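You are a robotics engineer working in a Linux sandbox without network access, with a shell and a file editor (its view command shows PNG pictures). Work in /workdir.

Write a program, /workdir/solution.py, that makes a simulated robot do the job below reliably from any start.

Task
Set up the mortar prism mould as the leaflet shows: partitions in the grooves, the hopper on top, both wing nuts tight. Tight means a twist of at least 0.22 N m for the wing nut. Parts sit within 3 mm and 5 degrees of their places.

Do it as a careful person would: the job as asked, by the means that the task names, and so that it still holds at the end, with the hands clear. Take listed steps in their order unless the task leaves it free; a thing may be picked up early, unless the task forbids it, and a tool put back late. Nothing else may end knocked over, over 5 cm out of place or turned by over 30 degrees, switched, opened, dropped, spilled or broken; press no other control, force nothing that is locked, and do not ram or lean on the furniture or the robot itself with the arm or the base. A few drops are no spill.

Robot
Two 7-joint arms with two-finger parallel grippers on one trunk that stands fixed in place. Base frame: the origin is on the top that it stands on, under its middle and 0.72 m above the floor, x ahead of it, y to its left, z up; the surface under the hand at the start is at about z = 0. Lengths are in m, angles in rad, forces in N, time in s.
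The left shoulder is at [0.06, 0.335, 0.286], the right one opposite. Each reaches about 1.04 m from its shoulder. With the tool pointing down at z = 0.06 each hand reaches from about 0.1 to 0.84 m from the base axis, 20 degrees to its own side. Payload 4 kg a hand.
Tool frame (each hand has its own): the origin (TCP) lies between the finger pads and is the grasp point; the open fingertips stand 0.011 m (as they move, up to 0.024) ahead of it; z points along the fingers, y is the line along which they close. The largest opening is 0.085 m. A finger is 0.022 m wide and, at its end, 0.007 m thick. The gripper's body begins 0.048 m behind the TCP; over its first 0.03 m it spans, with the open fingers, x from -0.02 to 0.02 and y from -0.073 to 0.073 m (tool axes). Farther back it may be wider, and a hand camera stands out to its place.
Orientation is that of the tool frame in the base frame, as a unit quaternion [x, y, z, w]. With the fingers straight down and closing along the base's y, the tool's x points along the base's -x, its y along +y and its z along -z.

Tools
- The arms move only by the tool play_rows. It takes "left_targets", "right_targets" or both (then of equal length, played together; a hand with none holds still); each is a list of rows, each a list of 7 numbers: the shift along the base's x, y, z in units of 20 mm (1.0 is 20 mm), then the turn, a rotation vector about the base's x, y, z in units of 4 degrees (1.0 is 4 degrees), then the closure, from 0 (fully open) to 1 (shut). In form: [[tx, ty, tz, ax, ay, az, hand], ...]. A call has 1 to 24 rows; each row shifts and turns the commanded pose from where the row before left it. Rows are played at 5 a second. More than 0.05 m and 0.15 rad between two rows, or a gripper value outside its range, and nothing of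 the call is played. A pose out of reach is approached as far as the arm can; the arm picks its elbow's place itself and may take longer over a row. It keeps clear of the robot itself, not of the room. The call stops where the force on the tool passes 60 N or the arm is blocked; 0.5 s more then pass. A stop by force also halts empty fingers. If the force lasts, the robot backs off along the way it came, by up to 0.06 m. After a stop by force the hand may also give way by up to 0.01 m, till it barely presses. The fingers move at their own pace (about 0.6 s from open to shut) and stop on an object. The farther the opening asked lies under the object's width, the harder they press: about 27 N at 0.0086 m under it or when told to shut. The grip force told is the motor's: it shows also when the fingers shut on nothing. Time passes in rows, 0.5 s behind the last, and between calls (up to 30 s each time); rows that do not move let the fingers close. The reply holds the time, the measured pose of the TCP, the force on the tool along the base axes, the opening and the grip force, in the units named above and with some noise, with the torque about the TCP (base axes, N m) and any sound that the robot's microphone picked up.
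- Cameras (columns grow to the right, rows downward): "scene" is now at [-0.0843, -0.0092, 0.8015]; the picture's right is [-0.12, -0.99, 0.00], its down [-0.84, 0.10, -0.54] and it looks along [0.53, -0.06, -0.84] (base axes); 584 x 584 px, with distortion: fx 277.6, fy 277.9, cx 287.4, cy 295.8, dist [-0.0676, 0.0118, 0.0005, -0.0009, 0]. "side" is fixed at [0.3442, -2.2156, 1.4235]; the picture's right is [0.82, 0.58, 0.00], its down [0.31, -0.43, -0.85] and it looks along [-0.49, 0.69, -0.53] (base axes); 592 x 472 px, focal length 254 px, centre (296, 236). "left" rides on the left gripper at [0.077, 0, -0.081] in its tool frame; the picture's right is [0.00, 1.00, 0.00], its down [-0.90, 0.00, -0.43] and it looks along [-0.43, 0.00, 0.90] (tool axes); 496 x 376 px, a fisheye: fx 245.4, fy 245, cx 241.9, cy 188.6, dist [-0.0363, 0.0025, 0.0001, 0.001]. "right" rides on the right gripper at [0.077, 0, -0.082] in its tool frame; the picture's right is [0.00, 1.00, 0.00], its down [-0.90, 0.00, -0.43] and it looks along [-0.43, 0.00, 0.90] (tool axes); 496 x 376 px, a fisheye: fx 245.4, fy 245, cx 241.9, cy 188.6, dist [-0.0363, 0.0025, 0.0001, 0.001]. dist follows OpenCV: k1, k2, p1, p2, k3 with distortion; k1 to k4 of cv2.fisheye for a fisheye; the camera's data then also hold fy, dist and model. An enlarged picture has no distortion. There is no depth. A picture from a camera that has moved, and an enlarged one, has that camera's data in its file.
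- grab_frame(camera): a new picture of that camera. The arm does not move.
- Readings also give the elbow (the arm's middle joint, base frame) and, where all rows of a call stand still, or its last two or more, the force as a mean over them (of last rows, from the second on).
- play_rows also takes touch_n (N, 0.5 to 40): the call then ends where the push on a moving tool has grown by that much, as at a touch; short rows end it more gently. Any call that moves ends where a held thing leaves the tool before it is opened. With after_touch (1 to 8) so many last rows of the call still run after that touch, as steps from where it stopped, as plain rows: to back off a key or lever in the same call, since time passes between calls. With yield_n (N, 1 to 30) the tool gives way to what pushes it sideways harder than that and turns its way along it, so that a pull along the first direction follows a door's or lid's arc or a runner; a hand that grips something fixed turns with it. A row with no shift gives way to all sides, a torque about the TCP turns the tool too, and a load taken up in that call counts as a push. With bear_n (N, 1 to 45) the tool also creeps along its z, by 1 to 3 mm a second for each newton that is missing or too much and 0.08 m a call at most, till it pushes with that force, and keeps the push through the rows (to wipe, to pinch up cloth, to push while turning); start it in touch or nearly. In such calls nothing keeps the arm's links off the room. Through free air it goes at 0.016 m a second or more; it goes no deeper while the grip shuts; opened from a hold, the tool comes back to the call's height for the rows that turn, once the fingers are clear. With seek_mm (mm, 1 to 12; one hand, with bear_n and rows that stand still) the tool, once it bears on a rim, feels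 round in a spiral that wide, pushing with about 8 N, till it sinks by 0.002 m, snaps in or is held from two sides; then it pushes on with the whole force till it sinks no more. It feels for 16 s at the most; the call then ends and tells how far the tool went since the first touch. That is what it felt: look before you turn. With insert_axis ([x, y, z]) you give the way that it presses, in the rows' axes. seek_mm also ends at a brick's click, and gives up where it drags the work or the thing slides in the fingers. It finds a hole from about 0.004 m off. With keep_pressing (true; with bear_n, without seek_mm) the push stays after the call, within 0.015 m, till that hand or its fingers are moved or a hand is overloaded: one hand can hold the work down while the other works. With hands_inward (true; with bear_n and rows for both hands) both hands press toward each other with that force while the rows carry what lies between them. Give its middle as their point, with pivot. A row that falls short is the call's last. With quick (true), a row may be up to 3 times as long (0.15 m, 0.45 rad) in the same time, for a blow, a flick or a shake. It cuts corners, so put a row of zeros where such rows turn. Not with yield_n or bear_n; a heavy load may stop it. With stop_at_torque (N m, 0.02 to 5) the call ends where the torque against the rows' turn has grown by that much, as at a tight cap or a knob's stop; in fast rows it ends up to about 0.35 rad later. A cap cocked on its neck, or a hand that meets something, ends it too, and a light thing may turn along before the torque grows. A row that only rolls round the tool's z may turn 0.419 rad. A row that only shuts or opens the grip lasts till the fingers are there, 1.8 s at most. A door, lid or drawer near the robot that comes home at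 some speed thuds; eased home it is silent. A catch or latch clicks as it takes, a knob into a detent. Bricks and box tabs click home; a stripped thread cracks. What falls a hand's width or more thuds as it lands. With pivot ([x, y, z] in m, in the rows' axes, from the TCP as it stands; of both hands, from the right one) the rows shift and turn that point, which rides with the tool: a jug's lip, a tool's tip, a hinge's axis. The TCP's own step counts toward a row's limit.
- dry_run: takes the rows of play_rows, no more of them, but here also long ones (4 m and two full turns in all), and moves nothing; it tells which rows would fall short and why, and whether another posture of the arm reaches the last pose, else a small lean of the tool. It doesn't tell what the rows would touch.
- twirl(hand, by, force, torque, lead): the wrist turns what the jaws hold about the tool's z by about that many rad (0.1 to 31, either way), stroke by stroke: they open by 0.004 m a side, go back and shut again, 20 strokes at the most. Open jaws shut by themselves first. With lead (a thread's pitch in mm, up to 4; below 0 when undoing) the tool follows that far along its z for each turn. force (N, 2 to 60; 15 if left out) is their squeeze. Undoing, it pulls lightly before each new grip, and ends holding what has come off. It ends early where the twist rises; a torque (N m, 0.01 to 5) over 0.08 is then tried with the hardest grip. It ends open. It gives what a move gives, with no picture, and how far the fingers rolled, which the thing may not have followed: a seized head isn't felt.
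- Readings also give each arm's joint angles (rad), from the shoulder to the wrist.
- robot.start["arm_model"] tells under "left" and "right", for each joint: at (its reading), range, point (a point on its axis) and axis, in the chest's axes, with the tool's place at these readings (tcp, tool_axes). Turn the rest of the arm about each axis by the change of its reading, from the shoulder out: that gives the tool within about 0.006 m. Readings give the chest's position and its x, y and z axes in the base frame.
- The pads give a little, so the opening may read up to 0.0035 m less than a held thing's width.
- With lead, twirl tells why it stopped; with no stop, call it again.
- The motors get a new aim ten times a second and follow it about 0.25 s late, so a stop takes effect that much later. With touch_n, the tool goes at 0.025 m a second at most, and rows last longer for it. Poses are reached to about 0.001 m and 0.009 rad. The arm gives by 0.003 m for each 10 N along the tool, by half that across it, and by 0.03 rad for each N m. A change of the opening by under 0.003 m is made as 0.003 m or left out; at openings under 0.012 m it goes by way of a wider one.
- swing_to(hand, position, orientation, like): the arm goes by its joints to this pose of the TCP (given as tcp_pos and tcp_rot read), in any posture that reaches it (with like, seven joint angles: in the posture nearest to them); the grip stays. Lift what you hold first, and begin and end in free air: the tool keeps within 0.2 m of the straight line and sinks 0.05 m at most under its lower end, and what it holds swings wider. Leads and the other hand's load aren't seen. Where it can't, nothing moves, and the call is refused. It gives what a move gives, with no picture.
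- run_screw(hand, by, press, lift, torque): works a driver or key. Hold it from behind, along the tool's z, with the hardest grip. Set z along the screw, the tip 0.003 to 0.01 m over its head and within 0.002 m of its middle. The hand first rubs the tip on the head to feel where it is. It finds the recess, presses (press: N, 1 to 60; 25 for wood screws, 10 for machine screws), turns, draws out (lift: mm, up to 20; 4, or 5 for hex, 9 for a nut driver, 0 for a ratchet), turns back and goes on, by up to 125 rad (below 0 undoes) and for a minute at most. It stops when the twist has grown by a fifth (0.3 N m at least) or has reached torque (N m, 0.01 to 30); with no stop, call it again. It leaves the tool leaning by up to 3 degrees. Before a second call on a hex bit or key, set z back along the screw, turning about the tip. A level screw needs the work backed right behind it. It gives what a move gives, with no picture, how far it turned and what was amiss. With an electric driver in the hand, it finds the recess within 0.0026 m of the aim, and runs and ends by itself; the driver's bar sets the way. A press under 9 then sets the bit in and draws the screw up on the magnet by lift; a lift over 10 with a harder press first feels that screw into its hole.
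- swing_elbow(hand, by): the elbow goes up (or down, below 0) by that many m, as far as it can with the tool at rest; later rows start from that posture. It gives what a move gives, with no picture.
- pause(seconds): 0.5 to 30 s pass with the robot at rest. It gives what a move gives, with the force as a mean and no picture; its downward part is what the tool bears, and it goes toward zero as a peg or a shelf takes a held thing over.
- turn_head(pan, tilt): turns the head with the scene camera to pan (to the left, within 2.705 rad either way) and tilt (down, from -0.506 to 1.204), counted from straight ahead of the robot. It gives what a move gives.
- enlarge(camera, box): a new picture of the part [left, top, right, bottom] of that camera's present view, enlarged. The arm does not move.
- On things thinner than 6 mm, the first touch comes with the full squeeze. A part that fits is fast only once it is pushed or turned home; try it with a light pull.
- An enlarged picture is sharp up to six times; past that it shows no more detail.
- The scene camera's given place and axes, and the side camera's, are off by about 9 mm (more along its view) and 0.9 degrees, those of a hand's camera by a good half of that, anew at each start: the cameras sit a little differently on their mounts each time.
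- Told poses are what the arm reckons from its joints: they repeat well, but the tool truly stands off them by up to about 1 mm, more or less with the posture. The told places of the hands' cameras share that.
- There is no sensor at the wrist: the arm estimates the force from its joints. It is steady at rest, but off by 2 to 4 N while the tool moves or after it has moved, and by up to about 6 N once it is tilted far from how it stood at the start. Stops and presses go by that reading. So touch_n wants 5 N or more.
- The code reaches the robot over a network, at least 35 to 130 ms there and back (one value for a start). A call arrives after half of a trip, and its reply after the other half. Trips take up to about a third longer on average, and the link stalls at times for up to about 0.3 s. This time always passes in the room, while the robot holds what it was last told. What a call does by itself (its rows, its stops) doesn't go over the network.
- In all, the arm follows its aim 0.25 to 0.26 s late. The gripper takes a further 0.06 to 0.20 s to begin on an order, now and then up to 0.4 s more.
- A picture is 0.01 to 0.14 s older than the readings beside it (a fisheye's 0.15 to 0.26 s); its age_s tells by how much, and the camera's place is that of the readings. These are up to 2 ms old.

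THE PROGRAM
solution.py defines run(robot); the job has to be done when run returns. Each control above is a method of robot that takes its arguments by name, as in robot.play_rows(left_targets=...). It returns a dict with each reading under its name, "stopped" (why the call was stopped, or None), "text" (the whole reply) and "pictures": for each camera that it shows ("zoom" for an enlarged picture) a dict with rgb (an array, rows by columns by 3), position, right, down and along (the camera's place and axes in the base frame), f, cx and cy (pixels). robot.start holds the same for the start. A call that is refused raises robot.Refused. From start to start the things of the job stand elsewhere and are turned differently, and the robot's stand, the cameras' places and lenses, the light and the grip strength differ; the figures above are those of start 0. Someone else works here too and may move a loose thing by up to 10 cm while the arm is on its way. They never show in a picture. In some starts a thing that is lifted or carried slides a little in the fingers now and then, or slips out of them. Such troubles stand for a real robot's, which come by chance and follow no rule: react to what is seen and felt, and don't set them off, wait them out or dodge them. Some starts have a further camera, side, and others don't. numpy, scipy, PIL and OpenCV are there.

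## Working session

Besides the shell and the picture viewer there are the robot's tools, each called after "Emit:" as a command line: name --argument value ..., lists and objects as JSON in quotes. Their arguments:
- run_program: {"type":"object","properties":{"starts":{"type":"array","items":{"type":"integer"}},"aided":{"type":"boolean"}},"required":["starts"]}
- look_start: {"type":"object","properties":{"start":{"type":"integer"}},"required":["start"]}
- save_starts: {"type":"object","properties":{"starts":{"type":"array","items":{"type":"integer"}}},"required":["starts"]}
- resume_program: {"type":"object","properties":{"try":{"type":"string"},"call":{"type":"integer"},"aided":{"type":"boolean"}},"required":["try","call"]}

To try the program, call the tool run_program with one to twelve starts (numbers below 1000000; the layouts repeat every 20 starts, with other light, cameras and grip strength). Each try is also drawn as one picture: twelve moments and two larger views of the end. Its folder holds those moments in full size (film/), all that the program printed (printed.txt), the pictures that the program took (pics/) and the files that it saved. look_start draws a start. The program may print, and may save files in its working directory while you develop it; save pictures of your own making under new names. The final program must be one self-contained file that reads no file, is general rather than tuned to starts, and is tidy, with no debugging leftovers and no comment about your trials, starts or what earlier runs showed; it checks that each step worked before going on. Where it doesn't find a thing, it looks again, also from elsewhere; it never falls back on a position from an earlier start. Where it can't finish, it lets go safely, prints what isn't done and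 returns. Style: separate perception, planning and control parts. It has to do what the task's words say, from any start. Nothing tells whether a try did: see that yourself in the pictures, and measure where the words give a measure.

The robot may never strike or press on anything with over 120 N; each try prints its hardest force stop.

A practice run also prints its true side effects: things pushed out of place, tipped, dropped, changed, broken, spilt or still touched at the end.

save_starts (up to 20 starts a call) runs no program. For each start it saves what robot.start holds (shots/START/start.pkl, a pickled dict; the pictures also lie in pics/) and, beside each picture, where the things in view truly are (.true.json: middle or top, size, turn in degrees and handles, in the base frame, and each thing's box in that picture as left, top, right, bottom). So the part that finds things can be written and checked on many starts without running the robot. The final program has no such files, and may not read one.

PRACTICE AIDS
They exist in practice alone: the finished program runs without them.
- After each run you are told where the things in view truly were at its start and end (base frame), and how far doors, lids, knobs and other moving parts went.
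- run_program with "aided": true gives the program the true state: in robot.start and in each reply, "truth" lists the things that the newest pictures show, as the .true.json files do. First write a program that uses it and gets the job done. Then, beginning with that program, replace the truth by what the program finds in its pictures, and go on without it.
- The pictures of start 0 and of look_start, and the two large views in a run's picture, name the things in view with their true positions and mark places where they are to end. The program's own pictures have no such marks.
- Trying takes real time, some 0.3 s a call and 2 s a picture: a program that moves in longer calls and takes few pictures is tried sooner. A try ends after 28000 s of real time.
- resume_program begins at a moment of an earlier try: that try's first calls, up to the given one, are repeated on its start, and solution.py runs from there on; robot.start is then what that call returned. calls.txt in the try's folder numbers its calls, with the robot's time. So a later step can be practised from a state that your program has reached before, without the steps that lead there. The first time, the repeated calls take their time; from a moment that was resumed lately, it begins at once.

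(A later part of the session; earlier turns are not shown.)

```bash
cd /workdir/runs; for d in 00[5-9]_start0 01[0-8]_start0; do echo "== $d $(tail -1 $d/calls.txt)"; awk '/^def run\(/{p=1} p' $d/solution.py | grep -v '^\s*$' | tail -14 | cut -c1-170; done 2>/dev/null | tail -120
```

```text
    T=flat_pose(.3372,.0982,.0246+0.1,0); I=inverse(a.pose)@T
    def chk():
        nonlocal I
        v=a.look(corners(E,a.pose@I))
        f=fit_shape([v],E,a.pose@I,[.005,.001,.005,.01,.3,.01],0.012); say(' inhand',six(inverse(a.pose@I)@f.pose),round(f.support,2),f.sigma*1000)
        I=inverse(a.pose)@f.pose
    chk()
    for i in range(3): s.still(a,5); chk()
    s.move(a,moved(a.pose,(0,0,.05))); chk()
    s.move(a,moved(a.pose,(0,-.1,0))); chk()
== 009_start0 15 29.3 s enlarge
        s.move(a,moved(G,(0,0,.10))); s.still(a,3)
        insert(s,a,E,I,goal,PIN_TOP-BASE_TOP,Tb,others)
        s.jaw(a,0.03); s.move(a,moved(a.pose,(0,0,.08))); s.still(a,1)
        T=locate(s,a,E,goal); others+=E.solids.at(T)
    for T,x in zip((flat_pose(.338,.186,.025,0),flat_pose(.338,.23,.025,0),flat_pose(.338,.318,.025,0)),GROOVES):
        s.jaw(a,0.034); s.go(a,down(T[0,3],T[1,3]+0.03,0.12,180)); s.still(a,1)
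        T=locate(s,a,Pt,T)
        goal=Tb@shift(x,0,BASE_TOP+0.02)@turn(Z,-np.pi/2)
        G=T@shift(0,0,0.027)@turn(Z,np.pi)@DOWN
        s.go(a,moved(G,(0,0,.04)),[G]); s.move(a,G,touch_n=10); s.jaw(a,0); I=inverse(a.pose)@T
        s.move(a,moved(G,(0,0,.10))); s.still(a,3)
        insert(s,a,Pt,I,goal,0.04,Tb,others)
        s.jaw(a,0.03); s.move(a,moved(a.pose,(0,0,.08))); s.still(a,1)
        T=locate(s,a,Pt,goal,others=others); others+=Pt.solids.at(T)
== 010_start0 42 69.0 s play_rows
        s.move(a,moved(G,(0,0,.10))); s.still(a,3)
        insert(s,a,E,I,goal,PIN_TOP-BASE_TOP,Tb,others)
        s.jaw(a,0.03); s.move(a,moved(a.pose,(0,0,.08))); s.still(a,1)
        T=locate(s,a,E,goal); others+=E.solids.at(T)
    for T,x in zip((flat_pose(.338,.186,.025,0),flat_pose(.338,.23,.025,0),flat_pose(.338,.318,.025,0)),GROOVES):
        s.jaw(a,0.034); s.go(a,down(T[0,3],T[1,3]+0.03,0.12,180)); s.still(a,1)
        T=locate(s,a,Pt,T)
        goal=Tb@shift(x,0,BASE_TOP+0.02)@turn(Z,-np.pi/2)
        G=T@shift(0,0,0.027)@turn(Z,np.pi)@DOWN
        s.go(a,moved(G,(0,0,.04)),[G]); s.move(a,G,touch_n=10); s.jaw(a,0); I=inverse(a.pose)@T
        s.move(a,moved(G,(0,0,.10))); s.still(a,3)
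        insert(s,a,Pt,I,goal,0.04,Tb,others)
        s.jaw(a,0.03); s.move(a,moved(a.pose,(0,0,.08))); s.still(a,1)
        T=locate(s,a,Pt,goal,others=others); others+=Pt.solids.at(T)
== 011_start0 53 76.4 s play_rows
def run(robot):
    s=P(robot); a=s.arms['left']; a.closure=1.0
    for i in range(10):
        s.move(a,moved(a.pose,(0,0,.002)))
    s.move(a,moved(a.pose,(0,0,.05)),0.01)
== 012_start0 65 83.3 s grab_frame
def run(robot):
    s=P(robot); a=s.arms['left']; a.closure=1.0
    def rows(r): 
        s.link.call('play_rows',left_targets=[list(map(float,x))+[1.0] for x in r]); s.rep('rows',a)
    rows([[0,0,.3,0,0,0]])
    for i in range(2):
        rows([[0,0,0,0,0,1]]); rows([[0,0,0,0,0,-1]]*2); rows([[0,0,0,0,0,1]]); tr(robot)
    for i in range(3):
        # roll about the plate's foot, 0.035 under the TCP
        rows([[0,-.12,0,1,0,0]]); rows([[0,.12,0,-1,0,0]]*2); rows([[0,-.12,0,1,0,0]]); tr(robot)
        if a.force[2]>-11: rows([[0,0,.12,0,0,0]])
== 013_start0 66 86.5 s grab_frame
def run(robot):
    s=P(robot); a=s.arms['left']; a.closure=1.0
    s.jaw(a,0.032); s.move(a,moved(a.pose,(0,0,.05)))
    s.move(a,down(0.484,0.2755,0.09,181)); s.move(a,down(0.484,0.2755,0.036,181),touch_n=10); s.jaw(a,0)
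    for i in range(14):
        s.move(a,moved(a.pose,(0,0,.003)))
        if i%3==2: tr(robot)
    tr(robot)
== 014_start0 79 99.5 s grab_frame
def run(robot):
    s=P(robot); a=s.arms['left']; a.closure=1.0
    s.jaw(a,0.032); s.move(a,moved(a.pose,(0,0,.05))); s.jaw(a,0)
    s.move(a,down(0.296,0.2725,0.09,181)); s.move(a,down(0.296,0.2725,0.048,181),touch_n=10)
    s.move(a,moved(a.pose,(0.02,0,0)),touch_n=8)
    for i in range(12):
        if s.move(a,moved(a.pose,(.002,0,0))): break
        if i%4==3: tr(robot)
    tr(robot)
    s.move(a,moved(a.pose,(-0.01,0,0)));s.move(a,moved(a.pose,(0,0,.05)))
    s.move(a,down(0.484,0.2755,0.09,181)); s.move(a,down(0.484,0.2755,0.05,181),touch_n=8)
    for i in range(10):
        if s.move(a,moved(a.pose,(0,0,-.003))): break
    tr(robot)
== 015_start0 78 108.3 s play_rows
def run(robot):
    s=P(robot); a=s.arms['left']; a.closure=1.0
    s.jaw(a,0.032); s.move(a,moved(a.pose,(0,0,.05)))
    s.move(a,down(0.402,0.2735,0.09,181)); s.move(a,down(0.402,0.2735,0.05,181),touch_n=10); s.jaw(a,0)
    def rows(r): 
        s.link.call('play_rows',left_targets=[list(map(float,x))+[1.0] for x in r]); s.rep('rows',a)
    rows([[0,0,.15,0,0,0]])
    for amp in (2,3,4,4,4,4):
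        k=[0,.25,0,-.5,0,0]; m=[-v for v in k]
        rows([k]*amp); rows([m]*(2*amp)); rows([k]*amp); tr(robot)
        if a.force[2]>-8: rows([[0,0,.12,0,0,0]])
== 016_start0 74 151.2 s grab_frame
def run(robot):
    s=P(robot); a=s.arms['left']; a.closure=1.0
    def rows(r): 
        s.link.call('play_rows',left_targets=[list(map(float,x))+[a.closure] for x in r]); s.rep('rows',a)
    s.jaw(a,0.032); s.move(a,moved(a.pose,(0,0,.05)))
    s.move(a,down(0.484,0.2745,0.09,181)); s.move(a,down(0.484,0.2745,0.036,181),touch_n=10); s.jaw(a,0)
    rows([[0,0,.4,0,0,0]])
    for i in range(3): s.link.call('pause',seconds=15); s.rep('pause',a); tr(robot)
    rows([[0,0,-.3,0,0,0]]); s.jaw(a,0.032); s.move(a,moved(a.pose,(0,0,.05))); s.jaw(a,0)
    s.move(a,down(0.484,0.2755,0.05,181),touch_n=8); tr(robot)
    for i in range(4): rows([[0,0,-.15,0,0,0]]*2); tr(robot)
    for i in range(2): s.link.call('pause',seconds=8); s.rep('pause',a); tr(robot)
    s.move(a,moved(a.pose,(0,0,.06))); tr(robot)
== 018_start0 82 305.3 s grab_frame
def run(robot):
    s=P(robot); a=s.arms['left']; a.closure=1.0
    def rows(r): 
        s.link.call('play_rows',left_targets=[list(map(float,x))+[a.closure] for x in r])
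    s.jaw(a,0.032); s.move(a,moved(a.pose,(0,0,.05)))
    s.move(a,down(0.486,0.2745,0.09,181)); s.move(a,down(0.486,0.2745,0.034,181),touch_n=10); s.jaw(a,0)
    f0=a.force[2]
    for i in range(14):
        rows([[0,0,np.clip((18+a.force[2]-f0)/2.1/20,0,.4),0,0,0]])
        s.link.call('pause',seconds=15); s.rep('pause',a)
        if i%2: tr(robot)
```

```bash
cd /workdir/dev; wc -l src/*.py hooks.py; cat src/t_control.py src/v_survey.py
```

```text
    96 src/a_geom.py
   156 src/b_solids.py
    90 src/c_gripper.py
   157 src/d_parts.py
   209 src/e_view.py
    28 src/f_colour.py
   185 src/g_find.py
   175 src/h_parts.py
    90 src/p_kin.py
   223 src/q_route.py
   157 src/r_scene.py
   197 src/s_plan.py
   162 src/t_control.py
    99 src/v_survey.py
   195 src/w_skills.py
    68 src/y_job.py
    75 hooks.py
  2362 total


# ======================================================================
# Control: one arm with its gripper and camera
# ======================================================================


class Setback(Exception):
    """A step did not go as planned."""


class Lost(Setback):
    """A part is not where it was thought to be."""


class Link:
    """The connection to the robot, with its newest readings."""

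    def __init__(self, robot):
        self.robot, self.readings = robot, dict(robot.start)

    def call(self, name, **arguments):
        try:
            reply = getattr(self.robot, name)(**arguments)
        except self.robot.Refused as refusal:
            raise Setback(f"{name} was refused: {refusal}") from None
        self.readings.update(reply)
        return reply


class Held:
    """A part in the jaws: its pose in the tool frame, and the least opening that still holds it."""

    def __init__(self, kind, in_tool, width):
        self.kind, self.in_tool, self.least = kind, in_tool, 0.6 * width - 2 * MM


class Arm:
    def __init__(self, link, side):
        self.link, self.side = link, side
        start = link.robot.start
        chest = pose(start["chest position"], np.array(start["chest axes"]).T)
        self.kinematics = Kinematics(start["arm_model"][side], chest)
        self.mount = Mount()
        self.lens = View(start["pictures"][side], Mount())
        self.lens_in_tool = inverse(self.pose) @ self.lens.told
        self.closure = 1 - min(self.opening / FULL_OPENING, 1)
        self.held, self.other, self.parked_body, self.base_frame = None, None, None, None

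    def reading(self, name):
        return self.link.readings[f"{self.side}_{name}"]

    @property
    def pose(self):
        return pose(self.reading("tcp_pos"), Rotation.from_quat(self.reading("tcp_rot")).as_matrix())

    @property
    def joints(self):
        return np.array(self.reading("joint angles"))

    @property
    def opening(self):
        return float(np.clip(self.reading("opening"), 0, FULL_OPENING))

    @property
    def force(self):
        return np.array(self.reading("ft_force"))

    @property
    def twist(self):
        return self.reading("moment")[2]

    @property
    def part(self):
        """The pose of the held part."""
        return self.pose @ self.held.in_tool

    def tool_for(self, part):
        """The tool pose that brings the held part to that pose."""
        return part @ inverse(self.held.in_tool)

    def rows_to(self, poses):
        rows, last = [], self.pose
        for T in poses:
            rows.append([*(T[:3, 3] - last[:3, 3]) / 0.02, *rotation_between(last, T) / (4 * DEG), self.closure])
            last = T
        return [[float(v) for v in row] for row in rows]

    def order(self, name, **arguments):
        """One call that moves this arm. Returns why it stopped early, if it did."""
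        stopped = self.link.call(name, **arguments)["stopped"]
        if self.held and self.opening < self.held.least:
            name, self.held = self.held.kind.name, None
            raise Lost(f"the {name} slipped out of the jaws")
        return stopped

    def play(self, poses, **options):
        """Lead the tool through the poses. A held part that only shifts in the jaws does not end the move."""
        jolts = 0
        while poses:
            poses = straight(self.pose, poses[0], step=0.048, turn_step=0.145) + poses[1:]
            part, poses = poses[:24], poses[24:]
            stopped = self.order("play_rows", **{f"{self.side}_targets": self.rows_to(part)}, **options)
            if stopped and "left the tool" in stopped and jolts < 5:
                reached = np.argmin([distance(T, self.pose) + 0.1 * angle_between(T, self.pose) for T in part])
                poses, jolts = part[reached:] + poses, jolts + 1
            elif stopped:
                return stopped
        return None

    def set_opening(self, opening):
        self.closure = float(np.clip(1 - opening / FULL_OPENING, 0, 1))
        self.rest(1)

    def rest(self, rows=2, **options):
        still = [[0.0] * 6 + [self.closure]] * rows
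        return self.order("play_rows", **{f"{self.side}_targets": still}, **options)

    def move(self, goal, step=0.03, **options):
        return self.play(straight(self.pose, goal, step=step), **options)

    def follow(self, route):
        stopped = self.play(route.before)
        for T, joints in route.swings:
            stopped = stopped or self.order("swing_to", hand=self.side, position=T[:3, 3].tolist(), like=joints.tolist(),
                                            orientation=Rotation.from_matrix(T[:3, :3]).as_quat().tolist())
        stopped = stopped or self.play(route.after)
        if stopped:
            raise Setback(f"the {self.side} arm was stopped: {stopped}")

    def links(self):
        """The arm from its foot to its wrist, as spheres."""
        centres, radii, _ = link_spheres(self.kinematics, self.joints[None])
        x, y, z = self.kinematics.shoulder
        return Spheres(centres[0], radii) + Spheres(lattice([x], [y], np.linspace(0.03, z, 7)), 0.05)

    def hand(self):
        """The hand and what it holds, as spheres in the tool frame."""
        load = self.held.kind.spheres.at(self.held.in_tool) if self.held else Spheres()
        return gripper_spheres(round(self.opening, 3)) + load

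    def body(self):
        return self.links() + self.hand().at(self.pose)

    def view(self, picture):
        return View(picture, self.mount, gripper_solids(self.opening).at(self.pose), self.links() + self.other.body())

    def look_around(self):
        """A whole picture from the hand's camera."""
        return self.view(self.link.call("grab_frame", camera=self.side)["pictures"][self.side])

    def look(self, points, margin=8):
        """An enlarged picture of the points from the hand's camera."""
        pixels = self.lens.project(points, self.pose @ self.lens_in_tool @ self.mount.error)
        size = np.array([self.lens.width, self.lens.height])
        pixels = np.clip(pixels, 0, size)
        low, high = pixels.min(axis=0) - margin, pixels.max(axis=0) + margin
        half = np.clip((high - low).max() / 2, 42, 170)
        middle = np.clip((low + high) / 2, half, size - half)
        frame = [int(v) for v in (*(middle - half), *(middle + half))]
        picture = self.link.call("enlarge", camera=self.side, box=frame)["pictures"]["zoom"]
        return self.view(picture)


# ======================================================================
# Control: travelling and surveying
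# ======================================================================

PARK_OFFSET = 0.4
VANTAGES = ((0.0, 0.28), (0.07, 0.24), (-0.06, 0.32))


def downward(x, y, z, yaw):
    """The tool pointing down; at yaw 0 its camera is on the side of the base's +x."""
    return flat_pose(x, y, z, yaw) @ DOWN


class Cell:
    """The two arms and the scene that they work in."""

    def __init__(self, robot):
        self.link, self.scene = Link(robot), Scene()
        self.left, self.right = self.arms = Arm(self.link, "left"), Arm(self.link, "right")
        self.left.other, self.right.other = self.right, self.left
        self.vantages = itertools.cycle(VANTAGES)

    def go(self, arm, goals, then=()):
        """Travel to one of the goals: an early one, by a short route, if possible without a swing."""
        router = Router(arm.kinematics, BENCH + self.scene.obstacles(), arm.other.body(), arm.hand())
        for swings in (0, 1, 2):
            best = None
            for rank, goal in enumerate(goals):
                if best and best[0] < 2 * rank + len(straight(arm.pose, goal)):
                    continue
                route = router.route(arm.joints, arm.pose, goal, then, swings)
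                if route and (not best or 2 * rank + len(route) < best[0]):
                    best = 2 * rank + len(route), route, goal
            if best:
                return arm.follow(best[1])
        raise Setback(f"the {arm.side} arm finds no clear way")

    def hover(self, arm, x, y, z, yaw):
        """Bring the tool to about that place, pointing down, and let it come to rest."""
        inward = -np.sign(y - self.scene.base.place[1])
        self.go(arm, [downward(x + dx, y + inward * dy, z, yaw + turned * DEG)
                      for dy in (0, 0.04, 0.08) for dx in (0, 0.05) for turned in (0, -15, 15, -30, 30)])
        arm.rest(1)

    def park(self, arm):
        """Take the arm well aside of the base plate."""
        x, y, _ = self.scene.base.place
        aside = np.sign(arm.kinematics.shoulder[1])
        if aside * (arm.pose[1, 3] - y) < PARK_OFFSET - 0.09 or arm.pose[2, 3] < 0.23:
            self.hover(arm, x, y + aside * PARK_OFFSET, 0.28, 0)
        arm.parked_body = arm.body()

    def first_look(self):
        """Find the walls and the base plate, roughly, in the pictures of the start."""
        pictures = self.link.robot.start["pictures"]
        views = [arm.view(pictures[arm.side]) for arm in self.arms]
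        views.append(View(pictures["scene"], Mount(), None, self.left.body() + self.right.body()))
        self.scene.room = BenchMap(views).room().grown(0.01)
        bases = [poses[0] for view in views for poses in find_by_colour(view, BASE)]
        base = max(bases, key=lambda thing: thing.score)
        base.frame = flat_pose(*base.place, wrap(yaw_of(base.frame), np.pi))
        self.scene.base = base

    def calibrate(self, arm):
        """Fit the camera's mount, and the base plate, to three close views of the plate."""
        base, views = self.scene.base, []
        for yaw in (np.pi, np.pi / 2, 0):
            self.hover(arm, *base.place[:2], 0.19, yaw)
            views.append(arm.look(base.points, margin=20))
        found = [poses[0] for view in views for poses in find_by_colour(view, BASE) if poses[0].score > 0.85]
        if found:
            yaw = np.mean([wrap(yaw_of(thing.frame), np.pi) for thing in found])
            base.frame = flat_pose(*np.mean([thing.place for thing in found], axis=0), yaw)
        for reach in (0.008, 0.003):
            base = base.fitted(views, reach, mount=arm.mount)
        if base.score < 0.5:
            raise Setback("the base plate does not show clearly")
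        self.scene.base, arm.base_frame = base, base.frame

    def survey(self):
        """Look over the whole bench with both hands' cameras, from other places each time, and list the loose parts."""
        scene, views = self.scene, []
        ahead, height = next(self.vantages)
        for arm, steps in ((self.right, (-0.38, -0.19, 0)), (self.left, (0.4, 0.2, 0))):
            self.park(arm.other)
            for yaw, order in ((np.pi, steps), (0, steps[::-1])):
                for step in order:
                    self.hover(arm, scene.base.place[0] + ahead, scene.base.place[1] + step, height, yaw)
                    views.append(arm.look_around())
                if arm.base_frame is None:
                    self.calibrate(arm)
        self.park(self.left)
        bench = BenchMap(views)
        if not len(scene.spots):
            scene.room = bench.room().grown(0.005)
        scene.things = find_parts(views, scene.base, scene.fixed(), scene.wanted())
        scene.spots, scene.elbow_room = bench.elbow_room(union(t.solids for t in scene.things if t.kind.colour))
```

```bash
cd /workdir/dev; cat src/w_skills.py src/y_job.py hooks.py strict.py build.sh
```

```text
# ======================================================================
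# Control: handling the parts
# ======================================================================

TOUCH, PUSH = 9, 10
HOVER_HIGH, HOVER_LOW = 0.045, 0.012
THREAD_PITCH, NUT_TRAVEL = 1.25 * MM, 7 * MM
TIGHT = 0.4
SEATED = 2.5 * MM
AIM_OFFSETS = 0.7 * MM * np.array([(0, 0), (0, 0), (1, 0), (-1, 0), (0, 1), (0, -1), (1, 1), (-1, -1), (1, -1), (-1, 1)])


def misfit(kind, part, seat):
    """How far a part is from its seat: in place, and in turn."""
    if kind in (SLEEVE, NUT):
        return distance(part, seat), min(tilt_of(part), np.pi - tilt_of(part))
    return distance(part, seat), min(angle_between(part @ S, seat) for S in symmetries(kind, flips=True))


class Fitter(Cell):
    """Takes parts, lays them down and sets them into the mould."""

    def inspect(self, arm, thing):
        """The thing as the hand's camera shows it from close by."""
        arm.rest(1)
        found = recognise(arm.look(thing.points, margin=25), thing, self.scene.obstacles(thing))
        self.scene.replace(thing, found)
        if not found:
            raise Lost(f"the {thing.kind.name} is not where it was seen")
        return found

    def line_up(self, plan, choose):
        """Bring the hand before the thing, and plan anew for what it sees there till the plan holds."""
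        arm = plan.arm
        self.park(arm.other)
        for _ in range(3):
            arm.set_opening(plan.pick.opening)
            self.go(arm, [backed(plan.pick.tool)], [plan.pick.tool])
            thing = self.inspect(arm, plan.thing)
            plan = choose(thing, [arm]) if thing.kind is plan.thing.kind else None
            if not plan or distance(backed(plan.pick.tool), arm.pose) < 0.015 > angle_between(plan.pick.tool, arm.pose) / 20:
                break
        return plan

    def grasp(self, arm, stance, thing, part, width):
        """Close the jaws on a thing, which they then hold at the pose `part`."""
        arm.set_opening(stance.opening)
        self.go(arm, [backed(stance.tool)], [stance.tool])
        stopped = arm.move(backed(stance.tool, 0.008), 0.008, touch_n=TOUCH) or arm.move(stance.tool, 0.004, touch_n=TOUCH)
        if not stopped:
            arm.set_opening(0)
        if stopped or not -5 * MM < arm.opening - width < 3 * MM:
            arm.set_opening(stance.opening)
            arm.move(backed(stance.tool))
            raise Lost(f"the jaws did not close on the {thing.kind.name} as planned")
        arm.held = Held(thing.kind, inverse(stance.tool) @ part, width)
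        self.scene.replace(thing)

    def take(self, plan):
        arm = plan.arm
        self.grasp(arm, plan.pick, plan.thing, plan.pick.tool @ inverse(plan.grip.tool), plan.grip.width)
        top = lifted(arm.pose)
        if arm.move(lifted(arm.pose, 0.02), 0.005, touch_n=17) or arm.move(top):
            raise Setback(f"the {plan.thing.kind.name} does not come free")

    def refit(self, arm, points=()):
        """Look at the held part, and at further points, and note how the part sits in the jaws.

        A partition shows little but its top edge, so its end under the camera is looked at closely too.
        """
        arm.rest(2)
        kind = arm.held.kind
        views = [arm.look(np.vstack([apply(arm.part, kind.shape.points), *points]))]
        if kind is PARTITION:
            ends = apply(arm.part, lattice([-0.076, 0.076], [0], [-PLATE_HEIGHT / 2, PLATE_HEIGHT / 2]))
            views.append(arm.look(ends[[np.linalg.norm(ends - views[0].eye, axis=1).argmin()]]))
        fit = fit_held(views, kind, arm.part, self.scene.obstacles())
        if fit.support > 0.4:
            arm.held.in_tool = inverse(arm.pose) @ fit.pose
        return views

    def release(self, arm, stance):
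        arm.held = None
        arm.set_opening(stance.opening)
        arm.move(stance.way(arm.pose, 0.012), 0.004)
        arm.move(stance.way(arm.pose, APPROACH - 0.012))

    def lay_down(self, arm, goal, stance, result):
        self.go(arm, [arm.tool_for(lifted(goal, HOVER_HIGH))], [arm.tool_for(goal)])
        self.refit(arm)
        if not arm.move(arm.tool_for(lifted(goal, 0.006)), 0.008, touch_n=TOUCH):
            arm.move(arm.tool_for(lifted(goal, -0.001)), 0.002, touch_n=6)
        say('  down',six(arm.pose),arm.force,arm.opening); truth(self.link,arm.held.kind.name,arm.part)
        self.release(arm, stance)
        truth(self.link,result.kind.name,result.pose)
        self.scene.replace(None, result)

    @staticmethod
    def feel_for_grooves(arm, entry):
        """Circle with a partition while sinking it a little, so that an end that has caught drops into its groove."""
        angles = np.arange(20) * np.pi / 4
        steps = np.c_[1.6 * np.sin(angles), 2.4 * np.cos(angles), -np.linspace(2.5, 7, len(angles))] * MM
        steps = [(0, 0, -2 * MM), *steps, (0, 0, -8 * MM)]
        arm.play([arm.tool_for(moved(entry, entry[:3, :3] @ step)) for step in steps])

    def lower_into(self, arm, slot, goal, offset):
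        """Aim by pictures of both the part and the mould, and lower the part. Returns how far it stays too high."""
        kind = slot.kind
        arm.move(arm.tool_for(lifted(goal, slot.depth + HOVER_LOW)))
        views = self.refit(arm, [apply(lifted(goal, by), kind.shape.points) for by in (0, -0.05 * (kind is NUT))])
        frame = fit_mould(views, self.scene, arm.base_frame, kind.shape.solids.at(arm.part))
        goal = frame @ inverse(arm.base_frame) @ goal @ shift(*offset)
        arm.move(arm.tool_for(lifted(goal, slot.depth + 0.003)))
        say('   aim',six(inverse(lifted(goal, slot.depth + 0.003))@arm.part))
        if kind is PARTITION:
            self.feel_for_grooves(arm, lifted(goal, slot.depth))
            say('   felt',six(inverse(lifted(goal, slot.depth))@arm.part),arm.force,arm.reading('moment')); truth(self.link,'partition',arm.part)

        def press_down():
            arm.move(lifted(arm.pose, goal[2, 3] - arm.part[2, 3] - 0.004), 0.004, touch_n=7)
            return arm.part[2, 3] - goal[2, 3]

        height = press_down()
        if height > SEATED and kind is not PARTITION:
            arm.rest(2, bear_n=PUSH, seek_mm=3)
            height = press_down()
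        elif SEATED < height < 0.012:
            height = press_down()
        return height

    def insert(self, arm, slot, goal):
        goal = arm.base_frame @ inverse(self.scene.base.frame) @ goal
        self.go(arm, [arm.tool_for(lifted(goal, slot.depth + HOVER_HIGH))], [arm.tool_for(goal)])
        self.refit(arm)
        for offset in AIM_OFFSETS:
            height = self.lower_into(arm, slot, goal, offset)
            if height < SEATED:
                return
            arm.move(lifted(arm.pose, slot.depth + HOVER_HIGH - height), 0.01)
            self.refit(arm)
        raise Setback(f"the {slot.kind.name} does not go in")

    def confirm(self, arm, slot, part):
        """Look at a part that was let go in its slot, and note it there if it sits right."""
        scene, kind = self.scene, slot.kind
        arm.rest(1)
        views = [arm.look(apply(part, kind.shape.points), margin=25)]
        frame = fit_mould(views, scene, arm.base_frame, kind.shape.solids.at(part))
        back, others = scene.base.frame @ inverse(frame), scene.mould().solids.at(frame)
        seated = flat_pose(*(inverse(back) @ scene.seat(slot))[:3, 3], yaw_of(part))
        sigma = [1.5 * MM, 1.5 * MM, MM, 0.01, 0.01, 0.1 if kind is NUT else 0.01]
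        fit = max((fit_shape(views, kind.shape, guess, sigma, 0.003, others) for guess in (seated, part)),
                  key=lambda fit: fit.support)
        thing = standing(kind, back @ fit.pose)
        off, turned = misfit(kind, thing.pose, scene.seat(slot))
        if fit.support < 0.4 or off > 2.5 * MM or turned > 4 * DEG:
            scene.replace(None, thing)
            raise Setback(f"the {kind.name} does not sit right")
        slot.thing = thing

    def screw_on(self, arm):
        """Turn the held nut down its stud by half turns till it is tight."""
        start = arm.pose
        for _ in range(24):
            T = arm.pose
            stopped = arm.play([T @ turn(Z, a) for a in np.linspace(0, np.pi, 13)[1:]], bear_n=4, stop_at_torque=0.25)
            say('stroke',arm.pose[:3,3],round(rotation_between(T,arm.pose)[2]/DEG),arm.opening,arm.force,arm.reading('moment'),stopped and stopped[:90]); truth(self.link,'nut')
            if stopped:
                break
            held, arm.held = arm.held, None
            arm.set_opening(NUT_SPAN + 0.012)
            T = pose([*start[:2, 3], arm.pose[2, 3]], start[:3, :3])
            arm.play([T @ turn(Z, a) for a in np.linspace(np.pi, 0, 9)])
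            arm.set_opening(0)
            arm.held = held
        arm.rest(3); say(arm.joints,arm.reading('moment'))
        for k in range(10):
            arm.play([arm.pose@turn(Z,.1)]); arm.rest(3); say('more',arm.pose[:3,3],round(yaw_of(arm.pose)/DEG),arm.opening,arm.force,arm.reading('moment')); truth(self.link,'nut')
            if abs(arm.twist)>0.5: break

    def perform(self, plan):
        arm, goal = plan.arm, plan.place.tool @ inverse(plan.grip.tool)
        self.take(plan)
        if not plan.slot:
            return self.lay_down(arm, goal, plan.place, plan.result)
        self.insert(arm, plan.slot, goal)
        if plan.slot.kind is NUT:
            self.screw_on(arm)
            plan.place.opening = NUT_SPAN + 0.012
            plan.slot.seat = lifted(plan.slot.seat, -NUT_TRAVEL)
        part = arm.part
        self.release(arm, plan.place)
        self.confirm(arm, plan.slot, part)


# ======================================================================
# The job
# ======================================================================

PATIENCE = 8


class Job:
    """Follows the leaflet step by step, and takes up a step again where it went wrong."""

    def __init__(self, robot):
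        self.fitter = Fitter(robot)
        self.scene, self.arms = self.fitter.scene, self.fitter.arms

    def move(self, things, choose):
        plan = choose(things, self.arms)
        if not plan:
            raise Lost("no part can be taken")
        plan = self.fitter.line_up(plan, lambda thing, arms: choose([thing], arms))
        if plan:
            self.fitter.perform(plan)

    def onward(self, things, arms):
        return Planner(self.scene, arms).next_move(things, self.arms)

    def aside(self, things, arms):
        return Planner(self.scene, arms).staging(things[0], self.arms)

    def clear_the_way(self):
        """Small parts that the finished mould would wall in are first laid where they can be taken."""
        for thing in [thing for thing in self.scene.things if thing.kind in (SLEEVE, NUT)]:
            if not Planner(self.scene.when_due(thing.kind), self.arms).graspable(thing, 2.5):
                self.attempt(lambda: self.move([thing], self.aside))

    def advance(self, kind):
        things = [thing for thing in self.scene.things if thing.kind is kind]
        lying = [thing for thing in things if kind is NUT and thing.rest.name != "upright"]
        self.move(lying or things, self.onward)

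    def attempt(self, step):
        try:
            step()
            return True
        except Setback as setback:
            say('SETBACK', repr(setback))
            if STRICT: raise
            if isinstance(setback, Lost):
                self.fitter.survey()
            return False

    def run(self):
        self.fitter.first_look()
        self.fitter.survey()
        self.clear_the_way()
        for kind in PARTS:
            setbacks = 0
            while self.scene.vacant(kind):
                setbacks += not self.attempt(lambda: self.advance(kind))
                if setbacks > PATIENCE:
                    raise Setback("too many setbacks")
        for arm in self.arms:
            self.fitter.park(arm)


def run(robot):
    Job(robot).run()


import pickle, time, traceback
STRICT=False; LIMIT=800
np.set_printoptions(precision=4,suppress=True,linewidth=200)
def six(T): return np.r_[T[:3,3]*1000,Rotation.from_matrix(T[:3,:3]).as_rotvec()/DEG].round(1)
LOG=open('log.txt','w'); NOW={'t':0,'n':0,'p':0}
def say(*a): print('%4d p%d %.0fs'%(NOW['n'],NOW['p'],NOW['t']),*a,file=LOG,flush=True)
def truth(link,name,near=None):
    if 'truth' in link.robot.start:
        t=[x for x in link.call('grab_frame',camera='scene')['truth'] if name in x['name']]
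        if near is not None: t=sorted(t,key=lambda x:np.linalg.norm(x['centre']-near[:3,3]))[:1]
        say('     truth',[(x['centre'],x['yaw'],x.get('tilt')) for x in t],'' if near is None else near[:3,3])
_call=Link.call
def call(self,name,**k):
    NOW['n']+=1
    if NOW['t']>LIMIT: raise RuntimeError('time')
    r=_call(self,name,**k); NOW['t']=r.get('time_s',NOW['t']); NOW['p']+=name in('grab_frame','enlarge')
    extra=[l[:130] for l in r.get('text','').split('\n') if l and not l.startswith(('left','right','chest','head','time_s','picture')) and 'as much as was asked' not in l]
    if extra and name not in('grab_frame','enlarge'): say('  !',name,*extra)
    return r
Link.call=call
def slim(v): return dict(rgb=v.rgb,told=v.told,f=v.f,centre=v.centre,model=v.model,dist=v.dist,blinds=(v.blinds.poses,v.blinds.halves,v.blinds.rounds),arms=(v.arms.centres,v.arms.radii),error=v.mount.error,mount=id(v.mount))
def slim_thing(t): return ((BASE,*PARTS).index(t.kind),t.kind.rests.index(t.rest),t.frame,t.score,t.ground)
def fat_thing(a,b,*c): k=(BASE,*PARTS)[a]; return Thing(k,k.rests[b],*c)
def keep(name,views,**k): pickle.dump(dict(views=[slim(v) for v in views],**k),open('v%03d_%s.pkl'%(NOW['p'],name),'wb'))
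def wrap_fn(owner,name,after):
    f=owner[name] if isinstance(owner,dict) else getattr(owner,name)
    def g(*a,**k):
        r=f(*a,**k); after(r,*a); return r
    owner.__setitem__(name,g) if isinstance(owner,dict) else setattr(owner,name,g)
def th(t): return t and '%s %s (%.4f %.4f %.4f) %.0f s%.2f'%(t.kind.name,t.rest.name,*t.place,yaw_of(t.frame)/DEG,t.score)
def desc(p):
    if not p: return 'NONE'
    if not isinstance(p,Transfer): return type(p).__name__+' '+p.arm.side
    g=p.grip; return '%s %s pitch%.0f roll%.0f bite%.0f open%.0f c%.1f'%(p.arm.side,'-> '+th(p.result) if p.result else 'slot',np.arcsin(g.contact[0,2])/DEG,np.arcsin(p.pick.tool[2,1])/DEG,g.bite*1e3,p.pick.opening*1e3,p.cost)
wrap_fn(Arm,'follow',lambda r,a,route: route.swings and say('  swing',len(route.swings),a.side,a.pose[:3,3],a.joints.round(1)))
wrap_fn(Cell,'calibrate',lambda r,c,a: say('cal',six(a.base_frame),round(c.scene.base.score,2),six(a.mount.error)))
def _parts(r,views,base,fixed,wanted):
    say('survey','; '.join(th(t) for t in r)); pickle.dump(dict(views=[slim(v) for v in views],base=base.frame,fixed=fixed.__dict__),open('survey%03d.pkl'%NOW['p'],'wb'))
wrap_fn(globals(),'find_parts',_parts)
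def _rec(r,view,thing,others): say(' see',th(r),'was',six(inverse(thing.frame)@r.frame) if r else th(thing)); keep('see',[view],thing=slim_thing(thing),others=others.__dict__)
wrap_fn(globals(),'recognise',_rec)
def _held(r,view,kind,guess,others): say('  held',six(inverse(guess)@r.pose),round(r.support,2),r.count); keep('held',view,kind=kind.name,guess=guess,others=others.__dict__)
wrap_fn(globals(),'fit_held',_held)
wrap_fn(globals(),'fit_mould',lambda r,view,scene,guess,o: say('  mould',six(inverse(guess)@r),'FAILED'*(r is guess)))
wrap_fn(Fitter,'line_up',lambda r,*a: say('PLAN',desc(r)))
wrap_fn(Fitter,'grasp',lambda r,f,arm,*a: say('  grasp w=%.4f'%arm.opening))
wrap_fn(Arm,'set_opening',lambda r,a,o: TRACE and say('  open',o,a.opening))
TRACE=False
wrap_fn(Fitter,'lower_into',lambda r,f,arm,slot,goal,o: say('  lowered %.1f'%(r*1e3),six(inverse(goal)@arm.part),arm.force))
_misfit=misfit
def misfit(kind,part,seat):
    r=_misfit(kind,part,seat); say('  misfit',kind.name,(part[:3,3]-seat[:3,3])*1e3,'%.1f'%(r[1]/DEG)); return r
def checkpoint(f):
    sc=f.scene
    pickle.dump(dict(room=sc.room.__dict__,base=slim_thing(sc.base),things=[slim_thing(t) for t in sc.things],slots=[(s.seat,s.thing and slim_thing(s.thing)) for s in sc.slots],spots=(sc.spots,sc.elbow_room),arms=[(a.mount.error,a.base_frame,a.parked_body.__dict__) for a in f.arms],n=NOW['n']),open('state%04d.pkl'%NOW['n'],'wb'))
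def restore(f,path):
    d=pickle.load(open(path,'rb')); sc=f.scene
    sc.room=Solids(**d['room']); sc.base=fat_thing(*d['base']); sc.things=[fat_thing(*t) for t in d['things']]; sc.spots,sc.elbow_room=d['spots']; NOW['n']=d['n']
    for s,(seat,t) in zip(sc.slots,d['slots']): s.seat,s.thing=seat,t and fat_thing(*t)
    for a,(e,b,pb) in zip(f.arms,d['arms']): a.mount.error,a.base_frame,a.parked_body=e,b,Spheres(**pb)
_go=Cell.go
def go(self,arm,goals,then=()):
    try: _go(self,arm,goals,then)
    except Setback:
        pickle.dump(dict(side=arm.side,q=arm.joints,pose=arm.pose,goals=goals,then=then,solids=(BENCH+self.scene.obstacles()).__dict__,other=arm.other.body().__dict__,hand=arm.hand().__dict__),open('go%04d.pkl'%NOW['n'],'wb')); raise
Cell.go=go
_move=Job.move
def move(self,*a): checkpoint(self.fitter); say('----'); _move(self,*a)
Job.move=move
_run=run
def run(robot):
    try: _run(robot); say('END')
    except Exception: say(traceback.format_exc())
STRICT=True
#!/bin/bash
cd /workdir/dev; cat src/[a-y]_*.py "$@" > ../solution.py; python3 -m py_compile ../solution.py; date
```

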